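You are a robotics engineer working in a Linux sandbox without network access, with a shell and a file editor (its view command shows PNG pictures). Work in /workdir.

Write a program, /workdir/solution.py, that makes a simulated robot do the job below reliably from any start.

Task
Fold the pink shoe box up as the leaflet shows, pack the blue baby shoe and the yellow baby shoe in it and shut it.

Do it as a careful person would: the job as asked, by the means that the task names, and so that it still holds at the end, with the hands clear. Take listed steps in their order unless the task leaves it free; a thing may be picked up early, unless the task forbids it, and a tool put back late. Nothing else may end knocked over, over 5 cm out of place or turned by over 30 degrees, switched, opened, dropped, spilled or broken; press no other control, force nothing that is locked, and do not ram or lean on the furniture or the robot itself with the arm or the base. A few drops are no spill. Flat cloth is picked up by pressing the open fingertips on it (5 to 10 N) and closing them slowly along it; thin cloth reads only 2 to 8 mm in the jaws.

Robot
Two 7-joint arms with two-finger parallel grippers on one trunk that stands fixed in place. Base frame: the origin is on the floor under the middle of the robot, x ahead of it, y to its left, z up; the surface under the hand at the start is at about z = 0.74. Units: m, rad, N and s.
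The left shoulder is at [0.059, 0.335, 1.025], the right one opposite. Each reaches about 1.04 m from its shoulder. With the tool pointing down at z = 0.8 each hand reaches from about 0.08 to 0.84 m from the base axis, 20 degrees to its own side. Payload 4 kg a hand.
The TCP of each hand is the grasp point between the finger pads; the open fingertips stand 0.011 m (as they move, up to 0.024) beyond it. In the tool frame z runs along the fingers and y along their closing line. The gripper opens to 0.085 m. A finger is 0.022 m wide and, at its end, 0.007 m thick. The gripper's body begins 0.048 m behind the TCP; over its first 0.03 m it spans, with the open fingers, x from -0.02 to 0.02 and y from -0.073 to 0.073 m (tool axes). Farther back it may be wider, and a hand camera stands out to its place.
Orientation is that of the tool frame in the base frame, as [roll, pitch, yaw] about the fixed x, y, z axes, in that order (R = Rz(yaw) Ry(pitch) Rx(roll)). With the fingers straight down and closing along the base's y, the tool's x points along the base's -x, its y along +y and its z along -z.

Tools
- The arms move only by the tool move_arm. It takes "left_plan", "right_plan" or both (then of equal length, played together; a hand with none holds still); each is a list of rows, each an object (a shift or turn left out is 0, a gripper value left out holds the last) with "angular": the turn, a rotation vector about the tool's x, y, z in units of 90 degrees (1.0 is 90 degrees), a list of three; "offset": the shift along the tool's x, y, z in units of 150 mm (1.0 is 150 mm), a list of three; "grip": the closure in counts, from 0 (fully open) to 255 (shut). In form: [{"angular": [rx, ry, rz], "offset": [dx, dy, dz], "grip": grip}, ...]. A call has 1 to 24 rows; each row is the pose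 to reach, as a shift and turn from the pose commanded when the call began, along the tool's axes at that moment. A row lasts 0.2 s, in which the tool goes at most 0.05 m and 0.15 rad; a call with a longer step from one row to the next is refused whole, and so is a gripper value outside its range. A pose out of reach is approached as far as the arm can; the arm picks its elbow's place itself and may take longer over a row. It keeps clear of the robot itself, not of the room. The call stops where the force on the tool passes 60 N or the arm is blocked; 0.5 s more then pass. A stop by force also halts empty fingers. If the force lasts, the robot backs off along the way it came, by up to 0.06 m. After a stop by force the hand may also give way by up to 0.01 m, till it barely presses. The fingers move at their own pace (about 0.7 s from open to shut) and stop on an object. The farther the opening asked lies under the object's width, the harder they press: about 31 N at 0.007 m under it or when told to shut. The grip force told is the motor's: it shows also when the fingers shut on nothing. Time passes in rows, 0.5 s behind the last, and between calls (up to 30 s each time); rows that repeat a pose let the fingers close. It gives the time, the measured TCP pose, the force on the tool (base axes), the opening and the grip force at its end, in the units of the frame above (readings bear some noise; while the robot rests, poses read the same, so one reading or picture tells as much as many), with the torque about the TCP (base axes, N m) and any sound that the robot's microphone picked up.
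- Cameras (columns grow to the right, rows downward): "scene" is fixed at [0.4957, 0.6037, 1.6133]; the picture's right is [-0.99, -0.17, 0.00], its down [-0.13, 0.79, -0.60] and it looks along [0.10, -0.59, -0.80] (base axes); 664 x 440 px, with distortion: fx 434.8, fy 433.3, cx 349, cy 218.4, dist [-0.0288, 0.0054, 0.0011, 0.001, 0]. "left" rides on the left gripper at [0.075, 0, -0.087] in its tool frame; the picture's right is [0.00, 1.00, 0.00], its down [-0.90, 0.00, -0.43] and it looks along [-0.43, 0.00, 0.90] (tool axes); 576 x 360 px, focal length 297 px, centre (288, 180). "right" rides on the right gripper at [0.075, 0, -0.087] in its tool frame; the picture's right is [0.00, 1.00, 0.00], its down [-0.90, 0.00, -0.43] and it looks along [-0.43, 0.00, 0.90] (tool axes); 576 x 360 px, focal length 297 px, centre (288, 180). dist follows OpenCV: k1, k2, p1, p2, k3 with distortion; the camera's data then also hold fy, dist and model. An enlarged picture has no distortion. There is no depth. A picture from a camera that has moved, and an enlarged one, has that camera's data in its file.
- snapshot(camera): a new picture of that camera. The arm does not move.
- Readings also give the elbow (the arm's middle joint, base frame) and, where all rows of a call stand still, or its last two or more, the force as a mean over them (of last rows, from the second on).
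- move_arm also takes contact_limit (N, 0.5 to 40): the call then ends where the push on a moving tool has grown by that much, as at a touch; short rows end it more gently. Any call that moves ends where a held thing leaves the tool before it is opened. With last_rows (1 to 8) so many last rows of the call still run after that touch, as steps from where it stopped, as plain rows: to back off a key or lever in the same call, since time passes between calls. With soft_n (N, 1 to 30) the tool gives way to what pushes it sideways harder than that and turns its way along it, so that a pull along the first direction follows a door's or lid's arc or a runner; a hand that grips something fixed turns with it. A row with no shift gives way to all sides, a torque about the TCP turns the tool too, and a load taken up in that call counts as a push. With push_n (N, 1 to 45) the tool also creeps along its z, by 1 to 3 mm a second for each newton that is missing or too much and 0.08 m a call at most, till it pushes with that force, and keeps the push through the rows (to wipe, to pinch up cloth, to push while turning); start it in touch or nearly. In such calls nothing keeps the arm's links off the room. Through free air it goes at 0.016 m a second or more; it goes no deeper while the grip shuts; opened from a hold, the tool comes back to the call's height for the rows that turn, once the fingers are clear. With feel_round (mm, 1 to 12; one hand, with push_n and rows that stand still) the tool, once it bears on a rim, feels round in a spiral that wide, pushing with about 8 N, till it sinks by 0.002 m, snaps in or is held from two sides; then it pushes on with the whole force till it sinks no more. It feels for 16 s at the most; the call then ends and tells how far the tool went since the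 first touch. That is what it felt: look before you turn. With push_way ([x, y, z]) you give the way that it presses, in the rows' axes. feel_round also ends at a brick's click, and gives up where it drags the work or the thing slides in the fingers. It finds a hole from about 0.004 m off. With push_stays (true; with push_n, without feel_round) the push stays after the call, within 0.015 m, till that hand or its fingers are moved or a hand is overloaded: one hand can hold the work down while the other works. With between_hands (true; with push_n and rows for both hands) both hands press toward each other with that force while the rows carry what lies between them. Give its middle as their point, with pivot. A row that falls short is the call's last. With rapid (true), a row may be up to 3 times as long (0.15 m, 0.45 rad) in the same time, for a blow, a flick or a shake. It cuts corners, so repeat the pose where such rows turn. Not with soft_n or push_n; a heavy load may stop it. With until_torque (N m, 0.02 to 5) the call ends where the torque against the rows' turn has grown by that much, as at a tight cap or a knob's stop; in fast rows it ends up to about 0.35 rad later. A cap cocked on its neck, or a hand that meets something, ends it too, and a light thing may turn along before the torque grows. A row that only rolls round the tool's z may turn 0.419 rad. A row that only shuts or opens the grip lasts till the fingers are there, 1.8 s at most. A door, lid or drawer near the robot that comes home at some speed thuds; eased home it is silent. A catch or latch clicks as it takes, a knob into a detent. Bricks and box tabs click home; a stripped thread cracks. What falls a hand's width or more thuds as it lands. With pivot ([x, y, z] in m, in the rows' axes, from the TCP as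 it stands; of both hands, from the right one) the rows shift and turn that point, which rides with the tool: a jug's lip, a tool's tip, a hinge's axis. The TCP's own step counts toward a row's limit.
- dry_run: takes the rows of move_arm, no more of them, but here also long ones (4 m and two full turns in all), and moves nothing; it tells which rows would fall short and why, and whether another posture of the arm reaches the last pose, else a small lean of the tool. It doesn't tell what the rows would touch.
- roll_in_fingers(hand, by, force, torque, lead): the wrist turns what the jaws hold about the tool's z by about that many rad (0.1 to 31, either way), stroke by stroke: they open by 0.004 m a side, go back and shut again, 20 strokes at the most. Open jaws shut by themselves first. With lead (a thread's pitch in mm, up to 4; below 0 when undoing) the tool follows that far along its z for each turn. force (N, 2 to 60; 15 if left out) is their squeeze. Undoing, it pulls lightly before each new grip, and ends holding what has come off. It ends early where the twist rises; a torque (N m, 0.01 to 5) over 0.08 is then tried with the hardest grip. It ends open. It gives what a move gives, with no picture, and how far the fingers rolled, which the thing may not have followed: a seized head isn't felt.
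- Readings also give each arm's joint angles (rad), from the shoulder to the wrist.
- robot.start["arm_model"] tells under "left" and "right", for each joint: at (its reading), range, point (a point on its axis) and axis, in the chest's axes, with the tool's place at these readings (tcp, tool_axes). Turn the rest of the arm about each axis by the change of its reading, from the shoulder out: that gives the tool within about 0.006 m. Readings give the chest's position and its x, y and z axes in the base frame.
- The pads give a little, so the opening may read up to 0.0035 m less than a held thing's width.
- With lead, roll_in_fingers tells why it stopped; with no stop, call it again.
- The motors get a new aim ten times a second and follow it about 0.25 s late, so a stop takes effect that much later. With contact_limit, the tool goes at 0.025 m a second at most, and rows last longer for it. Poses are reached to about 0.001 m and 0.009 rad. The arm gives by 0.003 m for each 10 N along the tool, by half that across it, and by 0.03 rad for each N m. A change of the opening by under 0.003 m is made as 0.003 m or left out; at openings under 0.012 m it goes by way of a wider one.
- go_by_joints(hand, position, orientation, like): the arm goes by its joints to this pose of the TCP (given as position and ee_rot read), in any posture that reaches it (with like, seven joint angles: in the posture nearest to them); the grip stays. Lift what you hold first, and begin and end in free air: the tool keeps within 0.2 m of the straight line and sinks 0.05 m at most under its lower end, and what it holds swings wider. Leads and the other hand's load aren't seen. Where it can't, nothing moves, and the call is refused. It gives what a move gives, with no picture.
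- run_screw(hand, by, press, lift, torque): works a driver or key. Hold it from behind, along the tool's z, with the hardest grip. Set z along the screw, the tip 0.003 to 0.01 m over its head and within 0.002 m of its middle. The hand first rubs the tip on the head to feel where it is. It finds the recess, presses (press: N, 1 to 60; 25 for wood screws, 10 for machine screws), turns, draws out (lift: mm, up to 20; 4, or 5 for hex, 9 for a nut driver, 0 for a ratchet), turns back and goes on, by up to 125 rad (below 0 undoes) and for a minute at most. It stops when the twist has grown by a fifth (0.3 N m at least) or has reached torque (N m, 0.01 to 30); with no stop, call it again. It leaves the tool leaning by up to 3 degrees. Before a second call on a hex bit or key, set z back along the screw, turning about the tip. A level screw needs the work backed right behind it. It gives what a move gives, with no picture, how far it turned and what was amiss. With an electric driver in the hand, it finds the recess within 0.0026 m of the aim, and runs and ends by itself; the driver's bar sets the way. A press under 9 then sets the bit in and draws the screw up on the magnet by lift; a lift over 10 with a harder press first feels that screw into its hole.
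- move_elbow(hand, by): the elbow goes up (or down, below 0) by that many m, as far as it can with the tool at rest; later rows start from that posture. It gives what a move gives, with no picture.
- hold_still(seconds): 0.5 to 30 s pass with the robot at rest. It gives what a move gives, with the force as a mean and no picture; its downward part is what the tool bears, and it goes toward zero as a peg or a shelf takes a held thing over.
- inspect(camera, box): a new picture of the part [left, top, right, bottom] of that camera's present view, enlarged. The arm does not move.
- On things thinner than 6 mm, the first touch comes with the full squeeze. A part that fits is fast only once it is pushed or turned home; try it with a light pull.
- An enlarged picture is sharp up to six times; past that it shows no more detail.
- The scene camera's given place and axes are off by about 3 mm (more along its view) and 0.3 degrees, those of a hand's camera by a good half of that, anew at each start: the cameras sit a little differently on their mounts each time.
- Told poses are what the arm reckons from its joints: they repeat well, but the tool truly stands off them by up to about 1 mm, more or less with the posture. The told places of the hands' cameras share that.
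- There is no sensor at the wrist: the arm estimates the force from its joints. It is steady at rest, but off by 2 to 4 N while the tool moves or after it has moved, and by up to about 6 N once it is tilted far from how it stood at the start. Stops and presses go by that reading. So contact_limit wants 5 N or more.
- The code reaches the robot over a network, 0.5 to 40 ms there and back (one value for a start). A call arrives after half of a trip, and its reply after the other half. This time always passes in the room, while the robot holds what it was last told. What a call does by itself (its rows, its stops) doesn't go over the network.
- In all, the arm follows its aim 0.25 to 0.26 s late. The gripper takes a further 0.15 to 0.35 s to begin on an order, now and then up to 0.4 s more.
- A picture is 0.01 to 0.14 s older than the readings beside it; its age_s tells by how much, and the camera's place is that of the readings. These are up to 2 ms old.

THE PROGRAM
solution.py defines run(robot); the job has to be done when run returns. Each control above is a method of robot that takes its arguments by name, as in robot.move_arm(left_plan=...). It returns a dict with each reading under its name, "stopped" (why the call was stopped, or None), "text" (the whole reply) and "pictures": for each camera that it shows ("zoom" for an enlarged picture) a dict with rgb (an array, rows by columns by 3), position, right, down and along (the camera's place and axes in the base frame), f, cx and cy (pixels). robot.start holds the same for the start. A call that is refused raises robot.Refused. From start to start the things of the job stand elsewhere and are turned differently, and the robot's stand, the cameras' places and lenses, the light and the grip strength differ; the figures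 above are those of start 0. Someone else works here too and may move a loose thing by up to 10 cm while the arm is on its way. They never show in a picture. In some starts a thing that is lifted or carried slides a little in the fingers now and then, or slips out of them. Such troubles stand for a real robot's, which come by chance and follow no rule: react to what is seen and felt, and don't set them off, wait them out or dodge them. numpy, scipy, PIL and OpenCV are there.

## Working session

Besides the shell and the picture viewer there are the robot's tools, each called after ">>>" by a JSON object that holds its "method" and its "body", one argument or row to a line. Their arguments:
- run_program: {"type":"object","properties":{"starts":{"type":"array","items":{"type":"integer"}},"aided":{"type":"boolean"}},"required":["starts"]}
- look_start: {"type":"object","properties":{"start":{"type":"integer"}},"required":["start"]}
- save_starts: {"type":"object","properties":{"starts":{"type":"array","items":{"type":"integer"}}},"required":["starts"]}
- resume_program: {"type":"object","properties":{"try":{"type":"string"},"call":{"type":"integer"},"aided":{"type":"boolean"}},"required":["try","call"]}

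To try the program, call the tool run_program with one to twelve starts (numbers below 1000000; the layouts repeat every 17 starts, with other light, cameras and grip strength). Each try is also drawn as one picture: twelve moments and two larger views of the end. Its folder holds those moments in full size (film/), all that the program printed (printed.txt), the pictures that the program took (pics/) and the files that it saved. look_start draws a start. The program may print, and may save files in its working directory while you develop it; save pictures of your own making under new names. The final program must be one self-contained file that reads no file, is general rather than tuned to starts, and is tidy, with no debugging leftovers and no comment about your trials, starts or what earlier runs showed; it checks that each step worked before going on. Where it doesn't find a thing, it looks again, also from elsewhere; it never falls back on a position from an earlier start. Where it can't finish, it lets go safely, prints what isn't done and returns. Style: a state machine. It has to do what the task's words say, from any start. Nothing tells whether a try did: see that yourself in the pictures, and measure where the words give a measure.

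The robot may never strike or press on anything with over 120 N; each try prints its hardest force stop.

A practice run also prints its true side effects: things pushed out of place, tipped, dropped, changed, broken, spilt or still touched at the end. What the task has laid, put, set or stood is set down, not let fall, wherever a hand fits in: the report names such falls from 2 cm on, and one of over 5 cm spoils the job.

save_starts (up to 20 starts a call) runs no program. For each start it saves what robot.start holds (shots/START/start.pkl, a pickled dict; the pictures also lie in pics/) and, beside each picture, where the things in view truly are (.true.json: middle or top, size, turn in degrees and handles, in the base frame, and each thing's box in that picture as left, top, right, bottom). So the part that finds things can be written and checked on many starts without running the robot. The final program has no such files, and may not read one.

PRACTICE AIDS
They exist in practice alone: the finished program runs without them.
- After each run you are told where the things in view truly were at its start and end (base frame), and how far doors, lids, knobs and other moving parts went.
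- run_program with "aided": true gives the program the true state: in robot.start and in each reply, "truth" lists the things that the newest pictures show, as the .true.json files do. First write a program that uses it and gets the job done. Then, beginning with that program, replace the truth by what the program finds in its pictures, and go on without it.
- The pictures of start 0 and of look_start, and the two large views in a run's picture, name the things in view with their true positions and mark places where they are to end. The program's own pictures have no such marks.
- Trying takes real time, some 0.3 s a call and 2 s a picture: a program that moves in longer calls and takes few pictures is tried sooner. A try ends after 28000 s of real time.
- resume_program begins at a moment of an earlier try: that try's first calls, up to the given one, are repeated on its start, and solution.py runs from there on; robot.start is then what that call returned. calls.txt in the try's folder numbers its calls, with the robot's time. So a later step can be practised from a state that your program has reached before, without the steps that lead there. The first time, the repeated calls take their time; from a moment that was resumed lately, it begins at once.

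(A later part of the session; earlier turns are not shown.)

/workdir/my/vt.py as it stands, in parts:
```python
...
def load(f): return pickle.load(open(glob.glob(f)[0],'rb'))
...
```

```bash
cd /workdir && cat src/b_vision.py && cat src/dev_wrap.py
```

```text
# ------------------------------------------------------------ the box's shape

def flip(outline, u=1, v=1):
    return [(u * a, v * b) for a, b in outline]


def symmetric(half):
    return half + flip(half, v=-1)[::-1]


class Panel:
    """A piece of the blank. It folds up about the crease through its first corner."""

    def __init__(self, parent, outward, outline):
        self.parent = parent
        self.axis = np.cross([*outward, 0], [0, 0, 1])
        self.hinge = np.array([*outline[0], SKIN])
        self.outline = np.float32(outline)
        if cv2.contourArea(self.outline, True) < 0:
            self.outline = self.outline[::-1].copy()
        self.next = np.roll(self.outline, -1, 0)


def make_panels():
    ridge_end = -LID_START - RIDGE
    tab = [(FRONT_END, 71), (-188, 69), (-188, 38), (FRONT_END, 36)]
    ear = [(SIDE_U, 99.3), (130.7, 99.3), (130.7, 137.5), (111, 147.8), (SIDE_U, 147.8)]
    side = [(SIDE_U, FLOOR_V), (SIDE_U, FLOOR_V + SIDE), (-SIDE_U, FLOOR_V + SIDE), (-SIDE_U, FLOOR_V)]
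    wing = [(134, LID_V), (136, 101), (142, 110), (152, 119), (167, 128), (183, 137), (242, 137), (259, LID_V)]
    panels = {
        'floor': Panel(None, (1, 0), symmetric([(FLOOR_U, FLOOR_V), (-FLOOR_U, FLOOR_V)])),
        'front': Panel('floor', (-1, 0), symmetric([(-FLOOR_U, 97.8), (-LID_START, 97.8)])),
        'ridge': Panel('front', (-1, 0), symmetric([(-LID_START, 94), (ridge_end, 94)])),
        'inner': Panel('ridge', (-1, 0), symmetric([(ridge_end, 94), (FRONT_END, 91)] + tab)),
        'back': Panel('floor', (1, 0), symmetric([(FLOOR_U, 97.2), (LID_START, 97.2)])),
        'lid': Panel('back', (1, 0), symmetric([(LID_START, 93.2), (LID_END, 93.2)])),
        'flap': Panel('lid', (1, 0), symmetric([(LID_END, 88), (LID_END + FLAP, 76.2)]))}
    for hand, v in SIGN.items():
        panels[hand + ' side'] = Panel('floor', (0, v), flip(side, v=v))
        panels[hand + ' front ear'] = Panel(hand + ' side', (-1, 0), flip(ear, -1, v))
        panels[hand + ' back ear'] = Panel(hand + ' side', (1, 0), flip(ear, 1, v))
        panels[hand + ' wing'] = Panel('lid', (0, v), flip(wing, v=v))
    return panels


def make_faces():
    """Each panel's two faces and its edges, and whether they are pink: cut edges are not."""
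    def level(points, w):
        return [(*point, w) for point in points]

    faces = []
    for name, panel in PANELS.items():
        faces += [(name, level(panel.outline, 2 * SKIN), 1), (name, level(panel.outline[::-1], 0), 1)]
        for a, b in zip(panel.outline, panel.next):
            creased = any(cv2.pointPolygonTest(other.outline, ((a + b) / 2).tolist(), True) > -0.1
                          for other in PANELS.values() if other is not panel)
            faces.append((name, level([a, b], 0) + level([b, a], 2 * SKIN), int(creased)))
    for v in SIGN.values():
        slot = [(-68.7, 53.5 * v - 18.5), (-65, 53.5 * v - 18.5), (-65, 53.5 * v + 18.5), (-68.7, 53.5 * v + 18.5)]
        faces.append(('floor', level(slot, 2 * SKIN + 0.01), 0))
    return faces


PANELS = make_panels()
FACES = make_faces()
CORNERS = np.vstack([corners for _, corners, _ in FACES])
FACE_ENDS = np.cumsum([len(corners) for _, corners, _ in FACES])
CORNER_PANEL = np.array([list(PANELS).index(name) for name, corners, _ in FACES for _ in corners])
FACE_CORNERS = np.split(np.arange(len(CORNERS)), FACE_ENDS[:-1])
MARKS = [(a, b, share) for face, (_, corners, _) in zip(FACE_CORNERS, FACES) if np.ptp(CORNERS[face, 2]) == 0
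         for a, b in zip(face, np.roll(face, -1))
         for length in [np.linalg.norm(CORNERS[a] - CORNERS[b])]
         for share in np.arange(2.5, length - 2, 4) / length]
MARK_FROM, MARK_TO, MARK_SHARE = map(np.array, zip(*MARKS))


class Box:
    """Where the box stands and how far each crease is folded."""

    def __init__(self, frame, folds=()):
        self.frame = frame
        self.folds = dict(folds)

    def folded(self, folds):
        return Box(self.frame, {**self.folds, **folds})

    def corners(self):
        return self.place(CORNERS, CORNER_PANEL)

    def place(self, points, panels):
        """Where points of the flat blank are now; `panels` numbers the panel of each."""
        placed = {None: (self.frame.axes, self.frame.origin)}
        for name, panel in PANELS.items():
            axes, origin = placed[panel.parent]
            if name in self.folds:
                turn = rotation(panel.axis * self.folds[name])
                axes, origin = axes @ turn, origin + axes @ (panel.hinge - turn @ panel.hinge)
            placed[name] = axes, origin
        axes, origins = (np.array(part)[panels] for part in zip(*(placed[name] for name in PANELS)))
        return np.einsum('nij,nj->ni', axes, points) + origins


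# --------------------------------------------------------------------- seeing

TABLE_HUE = -0.23, -0.13  # log of red and of blue over green, in white light


def sample(image, pixels, outside=0):
    x, y = np.float32(pixels).reshape(-1, pixels.shape[-2], 2).transpose(2, 0, 1)
    return cv2.remap(image, x, y, cv2.INTER_LINEAR, borderValue=outside).reshape(pixels.shape[:-1])


def opened(mask, size):
    return cv2.morphologyEx(np.uint8(mask), cv2.MORPH_OPEN, np.ones((size, size))) > 0


class View:
    """A picture with its camera. `mount` is the camera's shift and turn off its told place."""

    def __init__(self, camera, picture, mount):
        self.camera, self.mount = camera, mount
        self.place = np.array(picture['position']) * 1000
        self.axes = np.array([picture['right'], picture['down'], picture['along']])
        self.focus = np.array([picture['f'], picture.get('fy', picture['f'])])
        self.centre = np.array([picture['cx'], picture['cy']]) - 0.5
        rgb = np.float32(picture['rgb'])
        if 'dist' in picture:
            lens = np.array([[self.focus[0], 0, self.centre[0]], [0, self.focus[1], self.centre[1]], [0, 0, 1]])
            rgb = cv2.undistort(rgb, lens, np.array(picture['dist']))
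        self.rgb = cv2.GaussianBlur(rgb, (0, 0), 0.7)
        red, green, blue = self.rgb.transpose(2, 0, 1)
        self.purple = red + blue - 2 * green
        warm, cool = np.log((red + 8) / (green + 8)), np.log((blue + 8) / (green + 8))
        greenish = (warm < -0.05) & (warm + cool < -0.15) & (green > 40)
        if greenish.sum() > 3000:
            warm += TABLE_HUE[0] - np.median(warm[greenish])
            cool += TABLE_HUE[1] - np.median(cool[greenish])
        self.pink = np.float32(np.clip((warm + cool) / 0.36, 0, 1) * np.clip(warm / 0.2, 0, 1))
        self.table = (warm + cool < -0.14) & (warm < -0.08)
        self.dyed = {'blue': (cool - warm > 0.27) & (cool > 0.07), 'yellow': (cool < -0.45) & (warm > 0)}
        hidden = opened((self.pink < 0.5) & ~self.table, 7)
        self.evidence = np.float32(np.where(hidden, 0, 2 * self.pink - 1))

    def project(self, points, mount=None):
        mount = self.mount if mount is None else mount
        local = (points - self.place) @ self.axes.T @ rotation(mount[3:]).T + mount[:3]
        return local[..., :2] / np.maximum(local[..., 2:], 10) * self.focus + self.centre

    def on_level(self, pixels, height):
        """Where the pixels' rays meet the level `height` over the table."""
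        axes = rotation(self.mount[3:]) @ self.axes
        place = self.place - self.mount[:3] @ axes
        rays = np.column_stack([(pixels - self.centre) / self.focus, np.ones(len(pixels))]) @ axes
        return place + rays * (TABLE_Z + height - place[2]) / np.minimum(rays[:, 2:], -1e-3)

    def draw(self, corners):
        """How pink each pixel would be with the box's corners at these places."""
        rows, columns = self.pink.shape
        image = np.zeros((2 * rows, 2 * columns), np.uint8)
        pixels = np.float32(2 * self.project(corners) + 0.5)
        for index in np.argsort([corners[face, 2].mean() for face in FACE_CORNERS]):
            outline = pixels[FACE_CORNERS[index]]
            if cv2.contourArea(outline, True) < 0:
                cv2.fillPoly(image, [np.int32(outline * 8)], 255 * FACES[index][2], shift=3)
        return np.float32(cv2.resize(image, (columns, rows), interpolation=cv2.INTER_AREA)) / 255

    def marks(self, corners, mount=None):
        """Points along the panels' outlines, as pixels."""
        return self.project(corners[MARK_FROM] + MARK_SHARE[:, None] * (corners[MARK_TO] - corners[MARK_FROM]), mount)

    def match_edges(self, corners, reach):
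        """Finds the pink's border beside each mark at which the drawn box has one.

        Returns those marks, their outward directions, and the border's distances.
        """
        pixels, drawn, ends = self.marks(corners), self.draw(corners), self.project(corners)
        outward = (ends[MARK_TO] - ends[MARK_FROM])[:, ::-1] * [-1, 1]
        outward /= np.linalg.norm(outward, axis=1, keepdims=True) + 1e-9
        outward[sample(drawn, pixels + outward) > sample(drawn, pixels - outward)] *= -1
        inside, outside = (sample(drawn, pixels + np.multiply.outer(steps, outward), np.nan)
                           for steps in ([-2.5, -1.2], [1.2, 2]))
        chosen = np.flatnonzero((inside.min(0) > 0.7) & (outside.max(0) < 0.3))
        if not chosen.size:
            return chosen, np.zeros((0, 2)), np.zeros(0)
        steps = np.arange(-reach - 2, reach + 2.1, 0.5)
        across = pixels[chosen] + np.multiply.outer(steps, outward[chosen])
        pink, purple = sample(self.pink, across, np.nan), sample(self.purple, across)
        fall = purple[2:-4] - purple[4:-2] + 0.5 * (purple[1:-5] - purple[5:-1])
        before, peak, after = fall[:-2], fall[1:-1], fall[2:]
        border = (peak > before) & (peak >= after) & (peak > 12) & (pink[:-8] > 0.6) & (pink[8:] < 0.5)
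        places = np.where(border, steps[4:-4, None] + 0.25 * (after - before) / (2 * peak - before - after + 1e-6), 99)
        nearest = places[np.abs(places).argmin(0), np.arange(chosen.size)]
        found = nearest < 99
        return chosen[found], outward[chosen[found]], nearest[found]

    def misfit(self, box):
        """The share of the box's picture that is plainly not where it should be."""
        drawn = self.draw(box.corners()) > 0.5
        _, patches = cv2.connectedComponents(np.uint8(self.pink > 0.5))
        card = np.isin(patches, patches[drawn]) & (patches > 0)
        wrong = opened(drawn & self.table | ~drawn & card, 6)
        return wrong.sum() / max(drawn.sum(), 10000)


def fit_box(views, box, calibrate=False):
    """Fits the box's place and folds to the edges in the views; if asked, the cameras' mounts too."""
    names, cameras = list(box.folds), sorted({view.camera for view in views}) if calibrate else []
    mounts = {view.camera: view.mount for view in views}
    values = np.concatenate([[*box.frame.origin[:2], box.frame.yaw, *box.folds.values()],
                             *(mounts[camera] for camera in cameras)])
    spread = np.array([5] * 3 + [1] * len(names) + [0.5, 0.5, 0.5, 0.05, 0.05, 0.05] * len(cameras))
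    first = np.concatenate([values[:3 + len(names)], np.zeros(6 * len(cameras))])

    def unpack(values):
        return (Box(Frame(*values[:3]), zip(names, values[3:])),
                {**mounts, **dict(zip(cameras, values[3 + len(names):].reshape(-1, 6)))})

    def offsets(values, matches):
        trial, trial_mounts = unpack(values)
        corners = trial.corners()
        return np.concatenate([(view.marks(corners, trial_mounts[view.camera])[chosen] * outward).sum(1)
                               for view, (chosen, outward, _) in zip(views, matches)])

    for reach in (14, 10, 7, 5, 3, 3, 3):
        matches = [view.match_edges(box.corners(), reach) for view in views]
        misses = np.concatenate([distances for _, _, distances in matches])
        here = offsets(values, matches)
        slopes = np.array([offsets(values + 0.01 * unit, matches) - here for unit in np.eye(len(values))]) / 0.01
        weighted = slopes / (1 + (3 * misses / reach) ** 2)
        values = values + np.linalg.solve(weighted @ slopes.T + np.diag(spread ** -2.0),
                                          weighted @ misses + (first - values) / spread ** 2)
        box, fitted = unpack(values)
        for view in views:
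            view.mount = fitted[view.camera]
    return box


def agreement(views, box):
    corners = box.corners()
    return sum((view.draw(corners) * view.evidence).sum() for view in views)


def find_fold(views, box, crease):
    """The box with that angle for one crease which looks most like the views."""
    now = box.folds[crease]
    trials = [box.folded({crease: angle}) for angle in np.arange(wrap(now, -30, 4), 150, 4)]
    return max(trials, key=lambda trial: agreement(views, trial) - abs(trial.folds[crease] - now))


def search_box(views, box):
    """Looks all over the table for the place where the box covers the most pink."""
    spots = np.array([(u, v, SKIN, number) for u in range(-180, 310, 20) for v in range(-140, 141, 20)
                      for number, panel in enumerate(PANELS.values())
                      if cv2.pointPolygonTest(panel.outline, (u, v), False) > 0])
    points = Box(Frame(0, 0, 0), box.folds).place(spots[:, :3], np.int32(spots[:, 3]))
    maps = [cv2.GaussianBlur(np.where(view.table, -1, view.pink), (0, 0), 3) for view in views]
    best, size = np.array([480.0, 0, 0]), np.array([240, 300, 90])
    for count in (33, 7, 7):
        steps = np.linspace(-1, 1, count)
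        places = np.array([(*(best[:2] + size[:2] * [x, y]), 0) for x in steps for y in steps])
        scores = np.array([sum(sample(image, view.project(points @ rotation([0, 0, yaw]).T + places[:, None])).sum(1)
                               for view, image in zip(views, maps)) for yaw in best[2] + size[2] * steps])
        turn, place = np.unravel_index(scores.argmax(), scores.shape)
        best = np.array([*places[place, :2], best[2] + size[2] * steps[turn]])
        size = 3 * size / (count - 1)
    return Box(Frame(*best), box.folds)


class Shoe(Frame):
    """A shoe's place; its length lies along u. `doubt` is how far its size was off."""

    def __init__(self, x, y, yaw, doubt=0):
        super().__init__(x, y, yaw)
        self.doubt = doubt

    def spine(self):
        return self.to_base([[u, 0, 0] for u in (-30, 0, 30)])


def find_shoe(view, colour, height=17):
    """The patch most like a shoe, partly in this colour and partly white, or None."""
    dyed = opened(view.dyed[colour], 3)
    _, patches, stats, _ = cv2.connectedComponentsWithStats(np.uint8(dyed))
    found = []
    for index in 1 + np.flatnonzero(stats[1:, cv2.CC_STAT_AREA] > 80):
        patch = patches == index
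        bright = view.rgb.min(2) > 0.6 * np.median(view.rgb[patch].max(1))
        white = bright & ~view.table & (view.pink < 0.5) & ~dyed
        joined = cv2.morphologyEx(np.uint8(dyed | white), cv2.MORPH_CLOSE, np.ones((3, 3)))
        _, parts = cv2.connectedComponents(np.uint8(opened(joined, 5)))
        whole = (parts == np.bincount(parts[patch]).argmax()) & (parts > 0)
        if not whole.any() or whole[[0, -1]].any() or whole[:, [0, -1]].any():
            continue
        points = view.on_level(np.argwhere(whole)[:, ::-1], height)[:, :2]
        axes = np.linalg.eigh(np.cov(points.T))[1]
        low, high = (points @ axes).min(0), (points @ axes).max(0)
        width, length = high - low
        if 28 < width < 85 and 75 < length < 145 and 0.06 < white[whole].mean() < 0.9:
            yaw = np.degrees(np.arctan2(axes[1, 1], axes[0, 1]))
            found.append(Shoe(*(axes @ (low + high) / 2), yaw, np.hypot(width - 48, length - 105)))
    return min(found, key=lambda shoe: shoe.doubt, default=None)


import pickle, traceback
np.set_printoptions(precision=1,suppress=True,linewidth=200)
def short(n): return ''.join(w[0] for w in n.split()).upper() if ' ' in n else n
def instrument(job):
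    robot=job.robot; arms=job.arms; note=arms.note; mv=arms.move; look=job.look; check=job.check; k=[0]; prev={}; cur=['']
    def log(*a):
        with open('log.txt','a') as f: print(*a,file=f)
    def logged(reading):
        note(reading)
        extra=[l[:90] for l in reading['text'].split('\n') if not l.startswith(('stops so far','time','left_','right_','chest','left joints','right joints'))]
        if extra: log('  TEXT',robot._n,extra)
    arms.note=logged
    def move(*a,**kw):
        try: return mv(*a,**kw)
        finally:
            for h in a[0]:
                R=arms.reading
                log(robot._n,R['time'],h[0],'q',arms.aim[h],'give',arms.give(h),'w',round(arms.width(h),1),'F',np.array(R[h+'_force']),'j',np.degrees(R.get(h+'_joint angles',[0])).round().astype(int))
    arms.move=move
    snap=robot.snapshot; pics={}
    class Tap:
        def __getattr__(s,n): return getattr(robot,n)
        def snapshot(s,camera):
            r=snap(camera=camera); pics[camera]=r['pictures'][camera]; return r
    job.robot=Tap()
    def state(): return dict(frame=(*job.box.frame.origin[:2],job.box.frame.yaw),folds=dict(job.box.folds),mounts=dict(job.mounts),done=set(job.done),tries=dict(job.tries),bench=job.bench and tuple(job.bench.origin[:2]),shoes={c:(*s.origin[:2],s.yaw) for c,s in job.shoes.items()},n=robot._n)
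    def look2(cams):
        pics.clear(); V=look(cams); k[0]+=1
        pickle.dump(dict(pics=dict(pics),state=state()),open(f'v{k[0]:02d}.pkl','wb'))
        log('LOOK',k[0],'n',robot._n,'misfit before',[round(float(v.misfit(job.box)),3) for v in V]); return V
    job.look=look2
    def check2(st):
        try: check(st)
        finally:
            b=job.box; sh={c:np.array([*b.frame.to_local(s.origin)[:2],wrap(s.yaw-b.frame.yaw,-90,180)]).round().astype(int) for c,s in job.shoes.items()}
            log('STATE',st,'v',k[0],'n',robot._n,'t',arms.reading['time'],'seen',job.box_seen,'ok',st in job.done,b.frame.origin[:2],round(b.frame.yaw,1),' '.join(f'{short(n)}={a:.0f}' for n,a in b.folds.items() if abs(a-prev.get(n,999))>1.5),*[f'{c[0]}{x}' for c,x in sh.items()],'mis',[round(float(v.misfit(b)),3) for v in job.views[:2]],'agr',int(agreement(job.views[:2],b)))
            prev.update(b.folds); pickle.dump(state(),open(f'state{robot._n}.pkl','wb'))
    job.check=check2
    return job
def restore(job,s):
    job.box=Box(Frame(*s['frame']),s['folds']); job.box_seen=True; job.mounts=s['mounts']; job.done=set(s['done']); job.tries=Counter(s['tries'])
    job.bench=Frame(*s['bench'],0); job.shoes={c:Shoe(*x) for c,x in s['shoes'].items()}
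def run(robot):
    try: instrument(Job(robot)).run()
    except Exception: print(traceback.format_exc()[-900:])
```

```bash
cd /workdir; ls runs | tail -20; ls my
```

```text
031_start0
032_start0
033_start0
034_start15
035_start20
035_start25
035_start27
035_start29
036_start20
037_start20
038_start20
039_start38
040_start39
040_start40
040_start41
040_start42
040_start43
040_start44
040_start45
040_start46
blank.png
e1.py
e2.py
e3.py
e4.py
e5.py
e6.py
e7.py
e8.py
e9.py
geo.py
hand.png
leaf.png
lib.py
mk.sh
mont.py
rect.py
replica.py
room.py
rr.py
rr2.py
scenes0.png
scenes1.png
scenes2.png
steps.py
steps_033.py
summ.py
t.png
tile.py
u.png
vt.py
vt1.py
vt2.py
vt3.py
vt4.py
vt5.py
vt6.py
vt7.py
```

```bash
cd /workdir/runs && for s in 39 41 43 45; do echo "=== $s"; grep -n -m3 -B6 -A3 "out of reach" 040_start$s/log.txt | cut -c1-260 | head -24; done
```

```text
=== 39
121-113 202.4 l q [186.9  40.5 740.5 179.2   0.    0.    0. ] give [0.1 0.5 0.1] w 0.0 F [-1.1  0.6 -0.6] j [ 45  37 -29 130  48  24  67]
122-113 202.4 r q [413.3 -21.9 729.   -0.8  28.   -0.4   0. ] give [ 2.5  1.3 18.4] w 0.0 F [-2.8 -3.4 34.7] j [ 48  62  35  73 -41  84  -6]
123-114 206.2 l q [224.3  39.9 793.2 179.2   0.    0.    0. ] give [-2.5 -0.4  0.4] w 0.0 F [-6.5 -1.1  1.3] j [ 30  33 -41 125  38  36  82]
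124-114 206.2 r q [407.3 -21.8 729.   -0.8  28.   -0.4   0. ] give [ 8.4  1.2 18.4] w 0.0 F [ 4.7 -1.7 31. ] j [ 48  61  35  74 -41  83  -6]
125-115 208.5 l q [257.8  39.5 808.5 179.2   0.    0.    0. ] give [-1.7 -0.3  0.6] w 0.0 F [-4.7  0.3  0.7] j [ 24  33 -44 120  36  41  89]
126-115 208.5 r q [413.3 -21.9 729.   -0.8  28.   -0.4   0. ] give [ 2.6  1.3 18.4] w 0.0 F [-2.3 -3.5 31.6] j [ 48  62  35  73 -41  84  -6]
127:  TEXT 116 ['left hand out of reach, approached as far as the arm can: row 7 (row 7: the arm would meet']
128-116 211.4 l q [288.3  38.6 813.4 179.2   0.1  -0.1   0. ] give [0. 0. 0.] w 0.0 F [-3.9  0.7  1.2] j [ 36  28 -21 117  17  37 113]
129-117 214.1 l q [288.3  38.6 850.  179.2   0.1  -0.1   0. ] give [ 0.6  0.1 -0.3] w 0.0 F [-1.  -0.2 -1.2] j [ 35  24 -22 115  13  44 116]
130-117 214.1 r q [415.9 -20.5 850.   -0.9  27.9  -0.8   0. ] give [ -2.4  -0.8 -18.1] w 0.0 F [ 0.   1.3 -0.7] j [ 49  54  37  72 -38  92  -9]
--
195-171 286.6 l q [188.7  34.6 740.5 179.7   0.    0.    0. ] give [ 0.3 -0.3  0.6] w 0.0 F [-1.2 -0.2 -0.6] j [ 47  37 -25 129  42  22  72]
196-171 286.6 r q [415.7 -25.7 729.   -0.3  28.   -0.2   0. ] give [ 0.   0.3 18.4] w 0.0 F [-6.2 -5.8 36.5] j [ 49  63  39  73 -43  86  -3]
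197-172 290.4 l q [226.1  34.4 793.2 179.7   0.    0.    0. ] give [ 0.2 -0.4  0.5] w 0.0 F [-1.2  0.9 -0.9] j [ 33  32 -37 124  34  35  86]
198-172 290.4 r q [409.7 -25.6 729.   -0.3  28.   -0.2   0. ] give [ 6.   0.4 18.2] w 0.0 F [-0.6 -5.7 32.8] j [ 50  62  39  74 -43  85  -3]
199-173 293.8 l q [259.6  34.2 808.5 179.7   0.    0.    0. ] give [-0.3  0.1  0. ] w 0.0 F [-2.9  0.  -0.3] j [ 49  26  -9 120   7  34 118]
200-173 293.8 r q [415.7 -25.7 729.   -0.3  28.   -0.2   0. ] give [ 0.1  0.5 18.4] w 0.0 F [-7.9 -6.1 34.6] j [ 49  63  39  73 -43  86  -4]
201:  TEXT 174 ['left hand out of reach, approached as far as the arm can: row 1 (row 1: the arm would meet']
202-174 294.6 l q [259.4  34.2 808.5 179.8   0.1  -0.    0. ] give [0. 0. 0.] w 0.0 F [-2.8  0.2 -0.7] j [ 49  26  -9 120   7  34 118]
203-175 298.0 l q [259.4  34.2 850.  179.8   0.1  -0.    0. ] give [ 0.1  0.6 -0.8] w 0.0 F [-0.7  0.2  0. ] j [ 48  21 -10 118   6  42 119]
204-175 298.0 r q [415.8 -25.2 850.   -0.3  28.3  -0.4   0. ] give [ -0.9  -0.1 -18.2] w 0.0 F [ 1.4 -0.3 -1.7] j [ 50  56  42  72 -41  94  -6]
=== 41
127-116 186.5 l q [189.6  67.1 740.5 179.6   0.    0.    0. ] give [ 0.8 -0.  -0. ] w 0.0 F [ 1.2  0.9 -1.2] j [ 43  36 -27 134  50  20  66]
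128-116 186.5 r q [416.4   6.4 729.   -0.4  28.   -0.2   0. ] give [ 2.8  1.1 18.3] w 0.0 F [-3.7 -5.9 34.2] j [ 49  64  35  68 -42  86  -9]
129-117 190.2 l q [227.   66.8 793.2 179.6   0.    0.    0. ] give [-1.8 -0.4  0.6] w 0.0 F [-5.6 -0.4  1.7] j [ 26  31 -42 128  38  34  83]
130-117 190.2 r q [410.4   6.5 729.   -0.4  28.   -0.2   0. ] give [ 8.8  1.1 18.1] w 0.0 F [ 5.8 -3.8 31.8] j [ 49  63  35  69 -42  85  -9]
131-118 192.5 l q [260.5  66.6 808.5 179.6   0.    0.    0. ] give [-1.4 -0.4  0.5] w 0.0 F [-2.9  0.2 -0.5] j [ 20  31 -45 124  36  39  91]
132-118 192.5 r q [416.4   6.4 729.   -0.4  28.   -0.2   0. ] give [ 2.8  1.1 18.3] w 0.0 F [-3.1 -4.5 33.3] j [ 49  64  34  68 -42  86  -9]
133:  TEXT 119 ['left hand out of reach, approached as far as the arm can: row 12 (row 12: the arm would me']
134-119 196.2 l q [316.9  66.6 808.1 179.7  -0.1  -0.1   0. ] give [0. 0. 0.] w 0.0 F [-0.1 -1.  -1.4] j [ 17  34 -41 118  34  41 102]
135-120 198.9 l q [316.9  66.6 850.  179.7  -0.1  -0.1   0. ] give [0.5 0.4 0.1] w 0.0 F [ 0.4  0.9 -1.7] j [ 13  29 -45 115  28  47 106]
136-120 198.9 r q [419.3   7.8 850.   -0.3  27.9  -0.7   0. ] give [ -2.7  -0.7 -17.9] w 0.0 F [-0.9  0.6  0.9] j [ 50  56  36  67 -39  94 -12]
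--
167-142 229.8 l q [193.5  73.  740.5 178.3   0.    0.    0. ] give [-0.3  0.2  0.5] w 0.0 F [1.2 0.8 0.4] j [ 43  35 -26 135  50  19  69]
168-142 229.8 r q [419.    7.3 729.   -1.7  28.   -0.8   0. ] give [-0.5  1.8 18.3] w 0.0 F [-5.7 -6.6 36.3] j [ 49  64  36  68 -44  87 -10]
169-143 233.6 l q [230.9  71.9 793.2 178.3   0.    0.    0. ] give [-0.2 -0.3  0.2] w 0.0 F [-0.3  0.7  1. ] j [ 26  31 -41 129  38  33  87]
170-143 233.6 r q [413.    7.5 729.   -1.7  28.   -0.8   0. ] give [ 5.4  1.6 18.3] w 0.0 F [ 1.8 -4.8 35.2] j [ 50  63  36  70 -44  86  -9]
171-144 235.9 l q [264.4  70.9 808.5 178.3   0.    0.    0. ] give [-1.1 -0.1  0.5] w 0.0 F [-0.7 -0.3 -0.6] j [ 19  31 -44 124  35  38  94]
172-144 235.9 r q [419.    7.3 729.   -1.7  28.   -0.8   0. ] give [-0.5  1.9 18.3] w 0.0 F [-5.6 -6.4 37.4] j [ 49  64  36  68 -44  87 -10]
173:  TEXT 145 ['left hand out of reach, approached as far as the arm can: row 14 (row 14: the arm would me']
174-145 239.2 l q [326.7  68.6 807.1 178.1   0.1  -0.1   0. ] give [0. 0. 0.] w 0.0 F [ 0.1  0.5 -1.4] j [ 14  35 -42 116  35  42 103]
175-146 241.9 l q [326.7  68.6 850.  178.1   0.1  -0.1   0. ] give [ 0.   0.8 -0. ] w 0.0 F [-0.3  1.3 -0.6] j [ 10  31 -47 114  30  48 108]
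176-146 241.9 r q [418.8   9.4 850.   -1.6  28.2  -1.2   0. ] give [ -0.9  -0.7 -18.7] w 0.0 F [-0.3  0.  -0.6] j [ 50  57  38  67 -40  94 -13]
=== 43
10-10 10.2 l q [626.3  83.6 739.7 233.6   0.    0.   70. ] give [2.6 2.4 1. ] w 70.4 F [4.6 3.2 1.4] j [ 15  60 -17  66  18  57  92]
11-10 10.2 r q [ 440.4 -168.4  739.7   53.6    0.     0.    70. ] give [-2.5 -3.   0.3] w 70.7 F [-5.9 -8.   4.5] j [ 39  42  24 114 -31  31  60]
12-11 14.5 l q [387.  165.6 760.  270.    0.    0.   70. ] give [-0.   0.3  0.5] w 70.4 F [-0.1 -0.2  0.4] j [ 21  35  -7 122  10  24  54]
13-11 14.5 r q [ 387.  -165.6  760.    90.     0.     0.    70. ] give [-0.5 -0.2  0.3] w 70.4 F [-0.7  0.  -1.8] j [ 37  35  14 122 -19  25  82]
14-12 15.8 l q [387.  165.6 860.  270.    0.    0.   70. ] give [ 0.1 -0.3  0.5] w 70.4 F [ 1.6  0.5 -0.6] j [ 19  22 -10 116   5  43  58]
15-12 15.8 r q [ 387.  -165.6  860.    90.     0.     0.    70. ] give [ 0.1 -0.8 -0. ] w 70.4 F [-0.7  0.  -0.9] j [ 43  22  21 117 -11  43  75]
16:  TEXT 13 ['left hand out of reach, approached as far as the arm can: row 7 (row 7: joint 6, 7 at its ']
17-13 19.6 l q [615.9  57.1 954.  144.6   7.7  -5.7   0. ] give [0. 0. 0.] w 0.0 F [ 0.3 -1.7  1.1] j [ 18  69 -84  21  76 117 175]
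18-13 19.6 r q [ 464.1 -153.1  954.3  143.5    8.    -6.     0. ] give [0. 0. 0.] w 0.0 F [-0.7 -0.4 -1.9] j [ 24  26  10  87 -12  74 133]
19-STATE square v 2 n 13 t 19.6 seen False ok False [533.4 -42.4] -36.4  b[-240  169   27] y[  32 -260  -20] mis [0.0, 0.0] agr 86191
--
112-103 176.2 l q [191.3  27.1 740.5 180.4   0.    0.    0. ] give [-0.5  0.2  0.2] w 0.0 F [ 0.7 -0.3  1.6] j [ 45  38 -28 128  45  25  68]
113-103 176.2 r q [419.  -30.1 729.    0.4  28.    0.2   0. ] give [ 0.9  0.2 18.1] w 0.0 F [-7.1 -6.4 33.6] j [ 47  62  34  73 -40  84  -5]
114-104 179.9 l q [228.7  27.4 793.2 180.4   0.    0.    0. ] give [-2.4 -0.3  0.3] w 0.0 F [-5.8  0.3  2.6] j [ 32  34 -40 122  36  36  83]
115-104 179.9 r q [413.  -30.2 729.    0.4  28.    0.2   0. ] give [ 6.9  0.3 18.1] w 0.0 F [ 2.5 -3.6 31.5] j [ 47  61  35  74 -40  83  -4]
116-105 182.3 l q [262.2  27.7 808.5 180.4   0.    0.    0. ] give [-2.6 -0.5  0.8] w 0.0 F [-2.3 -1.7  2.8] j [ 26  34 -42 118  34  41  89]
117-105 182.3 r q [419.  -30.1 729.    0.4  28.    0.2   0. ] give [ 1.   0.3 18.1] w 0.0 F [-6.9 -6.  33.7] j [ 47  62  34  72 -40  84  -5]
118:  TEXT 106 ['left hand out of reach, approached as far as the arm can: row 5 (row 5: the arm would meet']
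119-106 184.8 l q [281.2  27.3 813.2 180.5   0.1   0.1   0. ] give [0. 0. 0.] w 0.0 F [-3.1 -1.8  1.4] j [ 43  28 -15 117  11  37 115]
120-107 187.5 l q [281.2  27.3 850.  180.5   0.1   0.1   0. ] give [ 1.7  0.2 -1. ] w 0.0 F [0.7 0.2 0.9] j [ 41  24 -16 114  10  43 116]
121-107 187.5 r q [420.4 -29.6 850.    0.7  28.2  -0.    0. ] give [ -2.3  -0.7 -18.2] w 0.0 F [-0.2 -1.6 -1.7] j [ 48  54  36  71 -36  92  -8]
=== 45
164-148 264.0 l q [190.3  12.  740.5 181.7   0.    0.    0. ] give [0.1 0.  0.5] w 0.0 F [2.5 0.6 0.3] j [ 38  43 -42 125  57  34  56]
165-148 264.0 r q [419.2 -40.3 729.    1.7  28.    0.8   0. ] give [ 0.1  0.4 18.4] w 0.0 F [-7.7 -5.3 38. ] j [ 44  61  29  73 -35  82  -5]
166-149 267.7 l q [227.7  13.1 793.2 181.7   0.    0.    0. ] give [ 0.1 -0.6  0.3] w 0.0 F [-0.3 -1.5 -0.3] j [ 26  40 -52 120  47  43  71]
167-149 267.7 r q [413.2 -40.5 729.    1.7  28.    0.8   0. ] give [ 6.1  0.6 18.2] w 0.0 F [ 1.1 -2.8 36.7] j [ 44  60  29  75 -35  81  -5]
168-150 270.0 l q [261.1  14.1 808.5 181.7   0.    0.    0. ] give [-0.1 -0.4  0.6] w 0.0 F [-0.3 -1.2  0.9] j [ 21  40 -54 116  44  47  78]
169-150 270.0 r q [419.2 -40.3 729.    1.7  28.    0.8   0. ] give [ 0.2  0.4 18.3] w 0.0 F [-6.4 -5.  37.8] j [ 44  61  29  74 -35  82  -5]
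170:  TEXT 151 ['left hand out of reach, approached as far as the arm can: row 9 (row 9: the arm would meet']
171-151 273.6 l q [303.5  15.2 812.  181.7   0.1   0.1   0. ] give [0. 0. 0.] w 0.0 F [ 1.4 -0.1  0.1] j [ 41  30 -16 112  12  39 115]
172-152 277.1 l q [303.5  15.2 850.  181.7   0.1   0.1   0. ] give [-1.1 -0.1 -0.8] w 0.0 F [ 2.9 -1.  -0.9] j [ 39  26 -17 110  11  45 116]
173-152 277.1 r q [419.6 -39.8 850.    1.9  28.2   0.5   0. ] give [ -0.6   0.2 -17.8] w 0.0 F [0.5 0.4 0.9] j [ 45  53  31  72 -32  90  -8]
--
202-173 306.6 r q [414.1 -40.3 729.    1.7  28.    0.8   0. ] give [ 5.2  1.5 18.3] w 0.0 F [ 0.9 -3.9 39.6] j [ 50  63  41  74 -44  86   0]
203-174 309.4 l q [217.7  13.  774.6 181.7   0.    0.    0. ] give [-1.2  0.2  0.2] w 0.0 F [ 0.9 -1.4 -0.3] j [ 37  36 -37 122  39  34  76]
204-175 311.9 l q [191.1  12.2 740.5 181.7   0.    0.    0. ] give [ 0.  -0.2  0.2] w 0.0 F [ 2.1 -1.2  0.9] j [ 45  39 -31 125  45  27  67]
205-175 311.9 r q [420.1 -40.1 729.    1.7  28.    0.8   0. ] give [-0.7  1.5 18.4] w 0.0 F [-5.9 -6.  40.5] j [ 49  64  41  73 -43  87   0]
206-176 317.2 l q [228.5  13.3 793.2 181.7   0.    0.    0. ] give [0.1 0.2 0.8] w 0.0 F [ 1.7 -0.4 -1.3] j [ 56  28  -8 121   7  31 109]
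207-176 317.2 r q [414.1 -40.3 729.    1.7  28.    0.8   0. ] give [ 5.3  1.7 18.2] w 0.0 F [ 2.2 -3.7 38.6] j [ 49  63  41  74 -43  86   0]
208:  TEXT 177 ['left hand out of reach, approached as far as the arm can: row 4 (row 4: the arm would meet']
209-177 319.4 l q [239.7  14.  801.2 181.7   0.1  -0.1   0. ] give [0. 0. 0.] w 0.0 F [ 1.2 -0.9  0.9] j [ 72  28  16 120 -13  34 132]
210-177 319.4 r q [419.4 -38.4 747.2   1.8  27.6   0.5   0. ] give [0. 0. 0.] w 0.0 F [ 2.3 -3.6 38.7] j [ 49  63  41  74 -43  86   0]
211-178 322.9 l q [239.7  14.  850.  181.7   0.1  -0.1   0. ] give [-0.6  0.1 -0.2] w 0.0 F [ 2.1 -1.2  0.3] j [ 74  22  18 117  -9  43 128]
```

```bash
cd /workdir/runs && ls 040_start39; grep -m2 -i "out of reach" 040_start39/calls.txt | cut -c1-600; cat ../src/r1.py; sed -n 1,60p ../my/rr2.py
```

```text
calls.txt
film
film.png
log.txt
pics
printed.txt
solution.py
state105.pkl
state122.pkl
state127.pkl
state136.pkl
state140.pkl
state152.pkl
state163.pkl
state180.pkl
state191.pkl
state20.pkl
state235.pkl
state249.pkl
state264.pkl
state277.pkl
state290.pkl
state303.pkl
state31.pkl
state316.pkl
state338.pkl
state38.pkl
state52.pkl
state67.pkl
state7.pkl
state86.pkl
v01.pkl
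v02.pkl
v03.pkl
v04.pkl
v05.pkl
v06.pkl
v07.pkl
v08.pkl
v09.pkl
v10.pkl
v11.pkl
v12.pkl
v13.pkl
v14.pkl
v15.pkl
v16.pkl
v17.pkl
v18.pkl
v19.pkl
v20.pkl
v21.pkl
v22.pkl
v23.pkl
v24.pkl
v25.pkl
v26.pkl
v27.pkl
v28.pkl
v29.pkl
v30.pkl
v31.pkl
v32.pkl
v33.pkl
v34.pkl
v35.pkl
v36.pkl
v37.pkl
v38.pkl
v39.pkl
v40.pkl
v41.pkl
v42.pkl
v43.pkl
v44.pkl
v45.pkl
REPLICA=dict(o=(530,-22),yaw=-35)
Dev.shoe=lambda *a:None
_look=Dev.look
def look(s,tag,cams=HANDS,show=True):
    s.T.update({'blue baby shoe':dict(centre=[0.4,0.3,0.75],yaw=0),'yellow baby shoe':dict(centre=[0.4,-0.36,0.75],yaw=0)})
    if show: return _look(s,tag,['left'],show)
Dev.look=look
VIEW=dict(views=[(200,35)],centre=(-110,-60,50),scale=0.8)
import sys,os,time; sys.path.insert(0,'/workdir/my')
from replica import Replica
os.makedirs('/tmp/rr',exist_ok=True)
src=''.join(open('/workdir/src/'+f).read() for f in ['a_base.py','c_steps.py','dev_collect.py']+sys.argv[1:2])
os.chdir('/tmp/rr'); G={}; exec(compile(src,'x','exec'),G)
r=Replica(**G.get('REPLICA',{}))
for k,v in G.get('VIEW',{}).items(): setattr(r,k,v)
t=time.time()
try: G['run'](r)
finally: r.save(); print('real',round(time.time()-t),'sim',round(r.d.time))
```

```bash
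cd /workdir && python3 - <<'E'
import pickle,numpy as np
np.set_printoptions(precision=3,suppress=True,linewidth=200)
s=pickle.load(open('shots/0/start.pkl','rb'))
import pprint
pprint.pprint(s['arm_model'],width=200)
E
grep -rn "def fk\|arm_model" my/*.py | head; head -c 1500 runs/040_start39/calls.txt; cat runs/040_start39/printed.txt
```

```text
{'left': {'at': [-0.11345, 0.56915, -0.7278, 1.46293, 0.38659, 1.25646, 2.48552],
          'axis': [[0.0, 0.0, -1.0], [-0.1133, 0.9936, 0.0], [0.5355, 0.0611, 0.8423], [0.4722, 0.8053, -0.3585], [0.7538, -0.5797, -0.3094], [0.6097, 0.7927, 0.0], [-0.0002, 0.0001, -1.0]],
          'point': [[0.06, 0.33, -0.1284], [0.0594, 0.3353, 0.0], [0.1713, 0.3545, 0.1772], [0.281, 0.3622, 0.3567], [0.4351, 0.2363, 0.2945], [0.5148, 0.1747, 0.2617], [0.5147, 0.1746, 0.0943]],
          'range': [[-3.05433, 3.05433], [-2.19911, 2.19911], [-3.05433, 3.05433], [0.03491, 2.53073], [-3.05433, 3.05433], [-2.04204, 2.04204], [-3.05433, 3.05433]],
          'slides': [False, False, False, False, False, False, False],
          'tcp': [0.5146, 0.1746, -0.0478],
          'tool_axes': [[-1.0, -0.0004, 0.0002], [-0.0004, 1.0, 0.0001], [-0.0002, 0.0001, -1.0]]},
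 'right': {'at': [-0.46129, 0.55885, -1.14354, 1.45054, 0.50789, 1.45246, 2.45987],
           'axis': [[0.0, 0.0, 1.0], [0.445, 0.8955, 0.0], [-0.4748, 0.236, -0.8479], [-0.5066, 0.7145, 0.4825], [-0.7714, -0.6256, 0.1165], [-0.6299, 0.7767, -0.0006], [-0.0016, -0.0006, 1.0]],
           'point': [[0.06, -0.33, -0.1284],
                     [0.0576, -0.3348, 0.0],
                     [0.1547, -0.3902, 0.1784],
                     [0.2513, -0.4352, 0.3598],
                     [0.4089, -0.3003, 0.3386],
                     [0.4905, -0.2339, 0.3263],
                     [0.4906, -0.2337, 0.1588]],
           'range': [[-3.05433, 3.05433], [-2.19911, 2.19911], [-3.05433, 3.05433], [0.03491, 2.53073], [-3.05433, 3.05433], [-2.04204, 2.04204], [-3.05433, 3.05433]],
           'slides': [False, False, False, False, False, False, False],
           'tcp': [0.4909, -0.2336, 0.0168],
           'tool_axes': [[-1.0, 0.0003, -0.0016], [0.0003, 1.0, 0.0006], [0.0016, 0.0006, -1.0]]}}
1 1.9 s move_arm
2 18.6 s go_by_joints
3 19.6 s go_by_joints
4 19.7 s snapshot
5 19.7 s snapshot
6 19.8 s snapshot
7 24.5 s move_arm
8 25.4 s move_arm
9 25.4 s snapshot
10 26.6 s move_arm
11 29.2 s move_arm
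12 31.4 s move_arm
13 33.3 s move_arm
14 36.7 s move_arm
15 38.6 s move_arm
16 39.5 s move_arm
17 41.2 s move_arm
18 41.2 s snapshot
19 41.3 s snapshot
20 43.4 s move_arm
21 43.4 s snapshot
22 43.4 s snapshot
23 44.7 s move_arm
24 46.7 s move_arm
25 50.4 s move_arm
26 51.5 s move_arm
27 53.6 s move_arm
28 56.6 s go_by_joints
29 56.6 s snapshot
30 56.6 s snapshot
31 60.6 s move_arm
32 60.6 s snapshot
33 60.7 s snapshot
34 62.8 s move_arm
35 64.6 s go_by_joints
36 64.6 s snapshot
37 64.6 s snapshot
38 66.7 s move_arm
39 66.7 s snapshot
40 66.8 s snapshot
41 67.9 s move_arm
42 69.1 s move_arm
43 73.0 s move_arm
44 76.3 s move_arm
45 78.8 s move_arm
46 84.3 s hold_still
47 86.6 s move_arm
48 87.9 s move_arm
49 90.6 s move_arm
50 90.6 s snapshot
51 90.7 s snapshot
52 93.5 s move_arm
53 93.5 s snapshot
54 93.5 s snapshot
55 94.7 s move_arm
56 95.8 s move_arm
57 99.7 s move_arm
58 103.0 s move_arm
59 105.5 s move_arm
60 111.0 s hold_still
61 112.7 s move_arm
62 114.2 s move_arm
63 116.2 s move_arm
64 118.1 s go_by_joints
65 118.1 s snapshot
66 118.2 s snapshot
67 120.6 s move_arm
68 120.6 s snapshot
69 120.7 s snapshot
70 121.8 s move_arm
71 123.0 s move_arm
72 124.6 s move_arm
73 128.3 s move_arm
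74 132.4 s hold_still
75 135.2 s move_arm
76 137.2 s move_arm
77 138.1 s move_arm
7front: a pose is out of reach
square: the box has been moved
front: a pose is out of reach
The box is folded, packed and shut.
```

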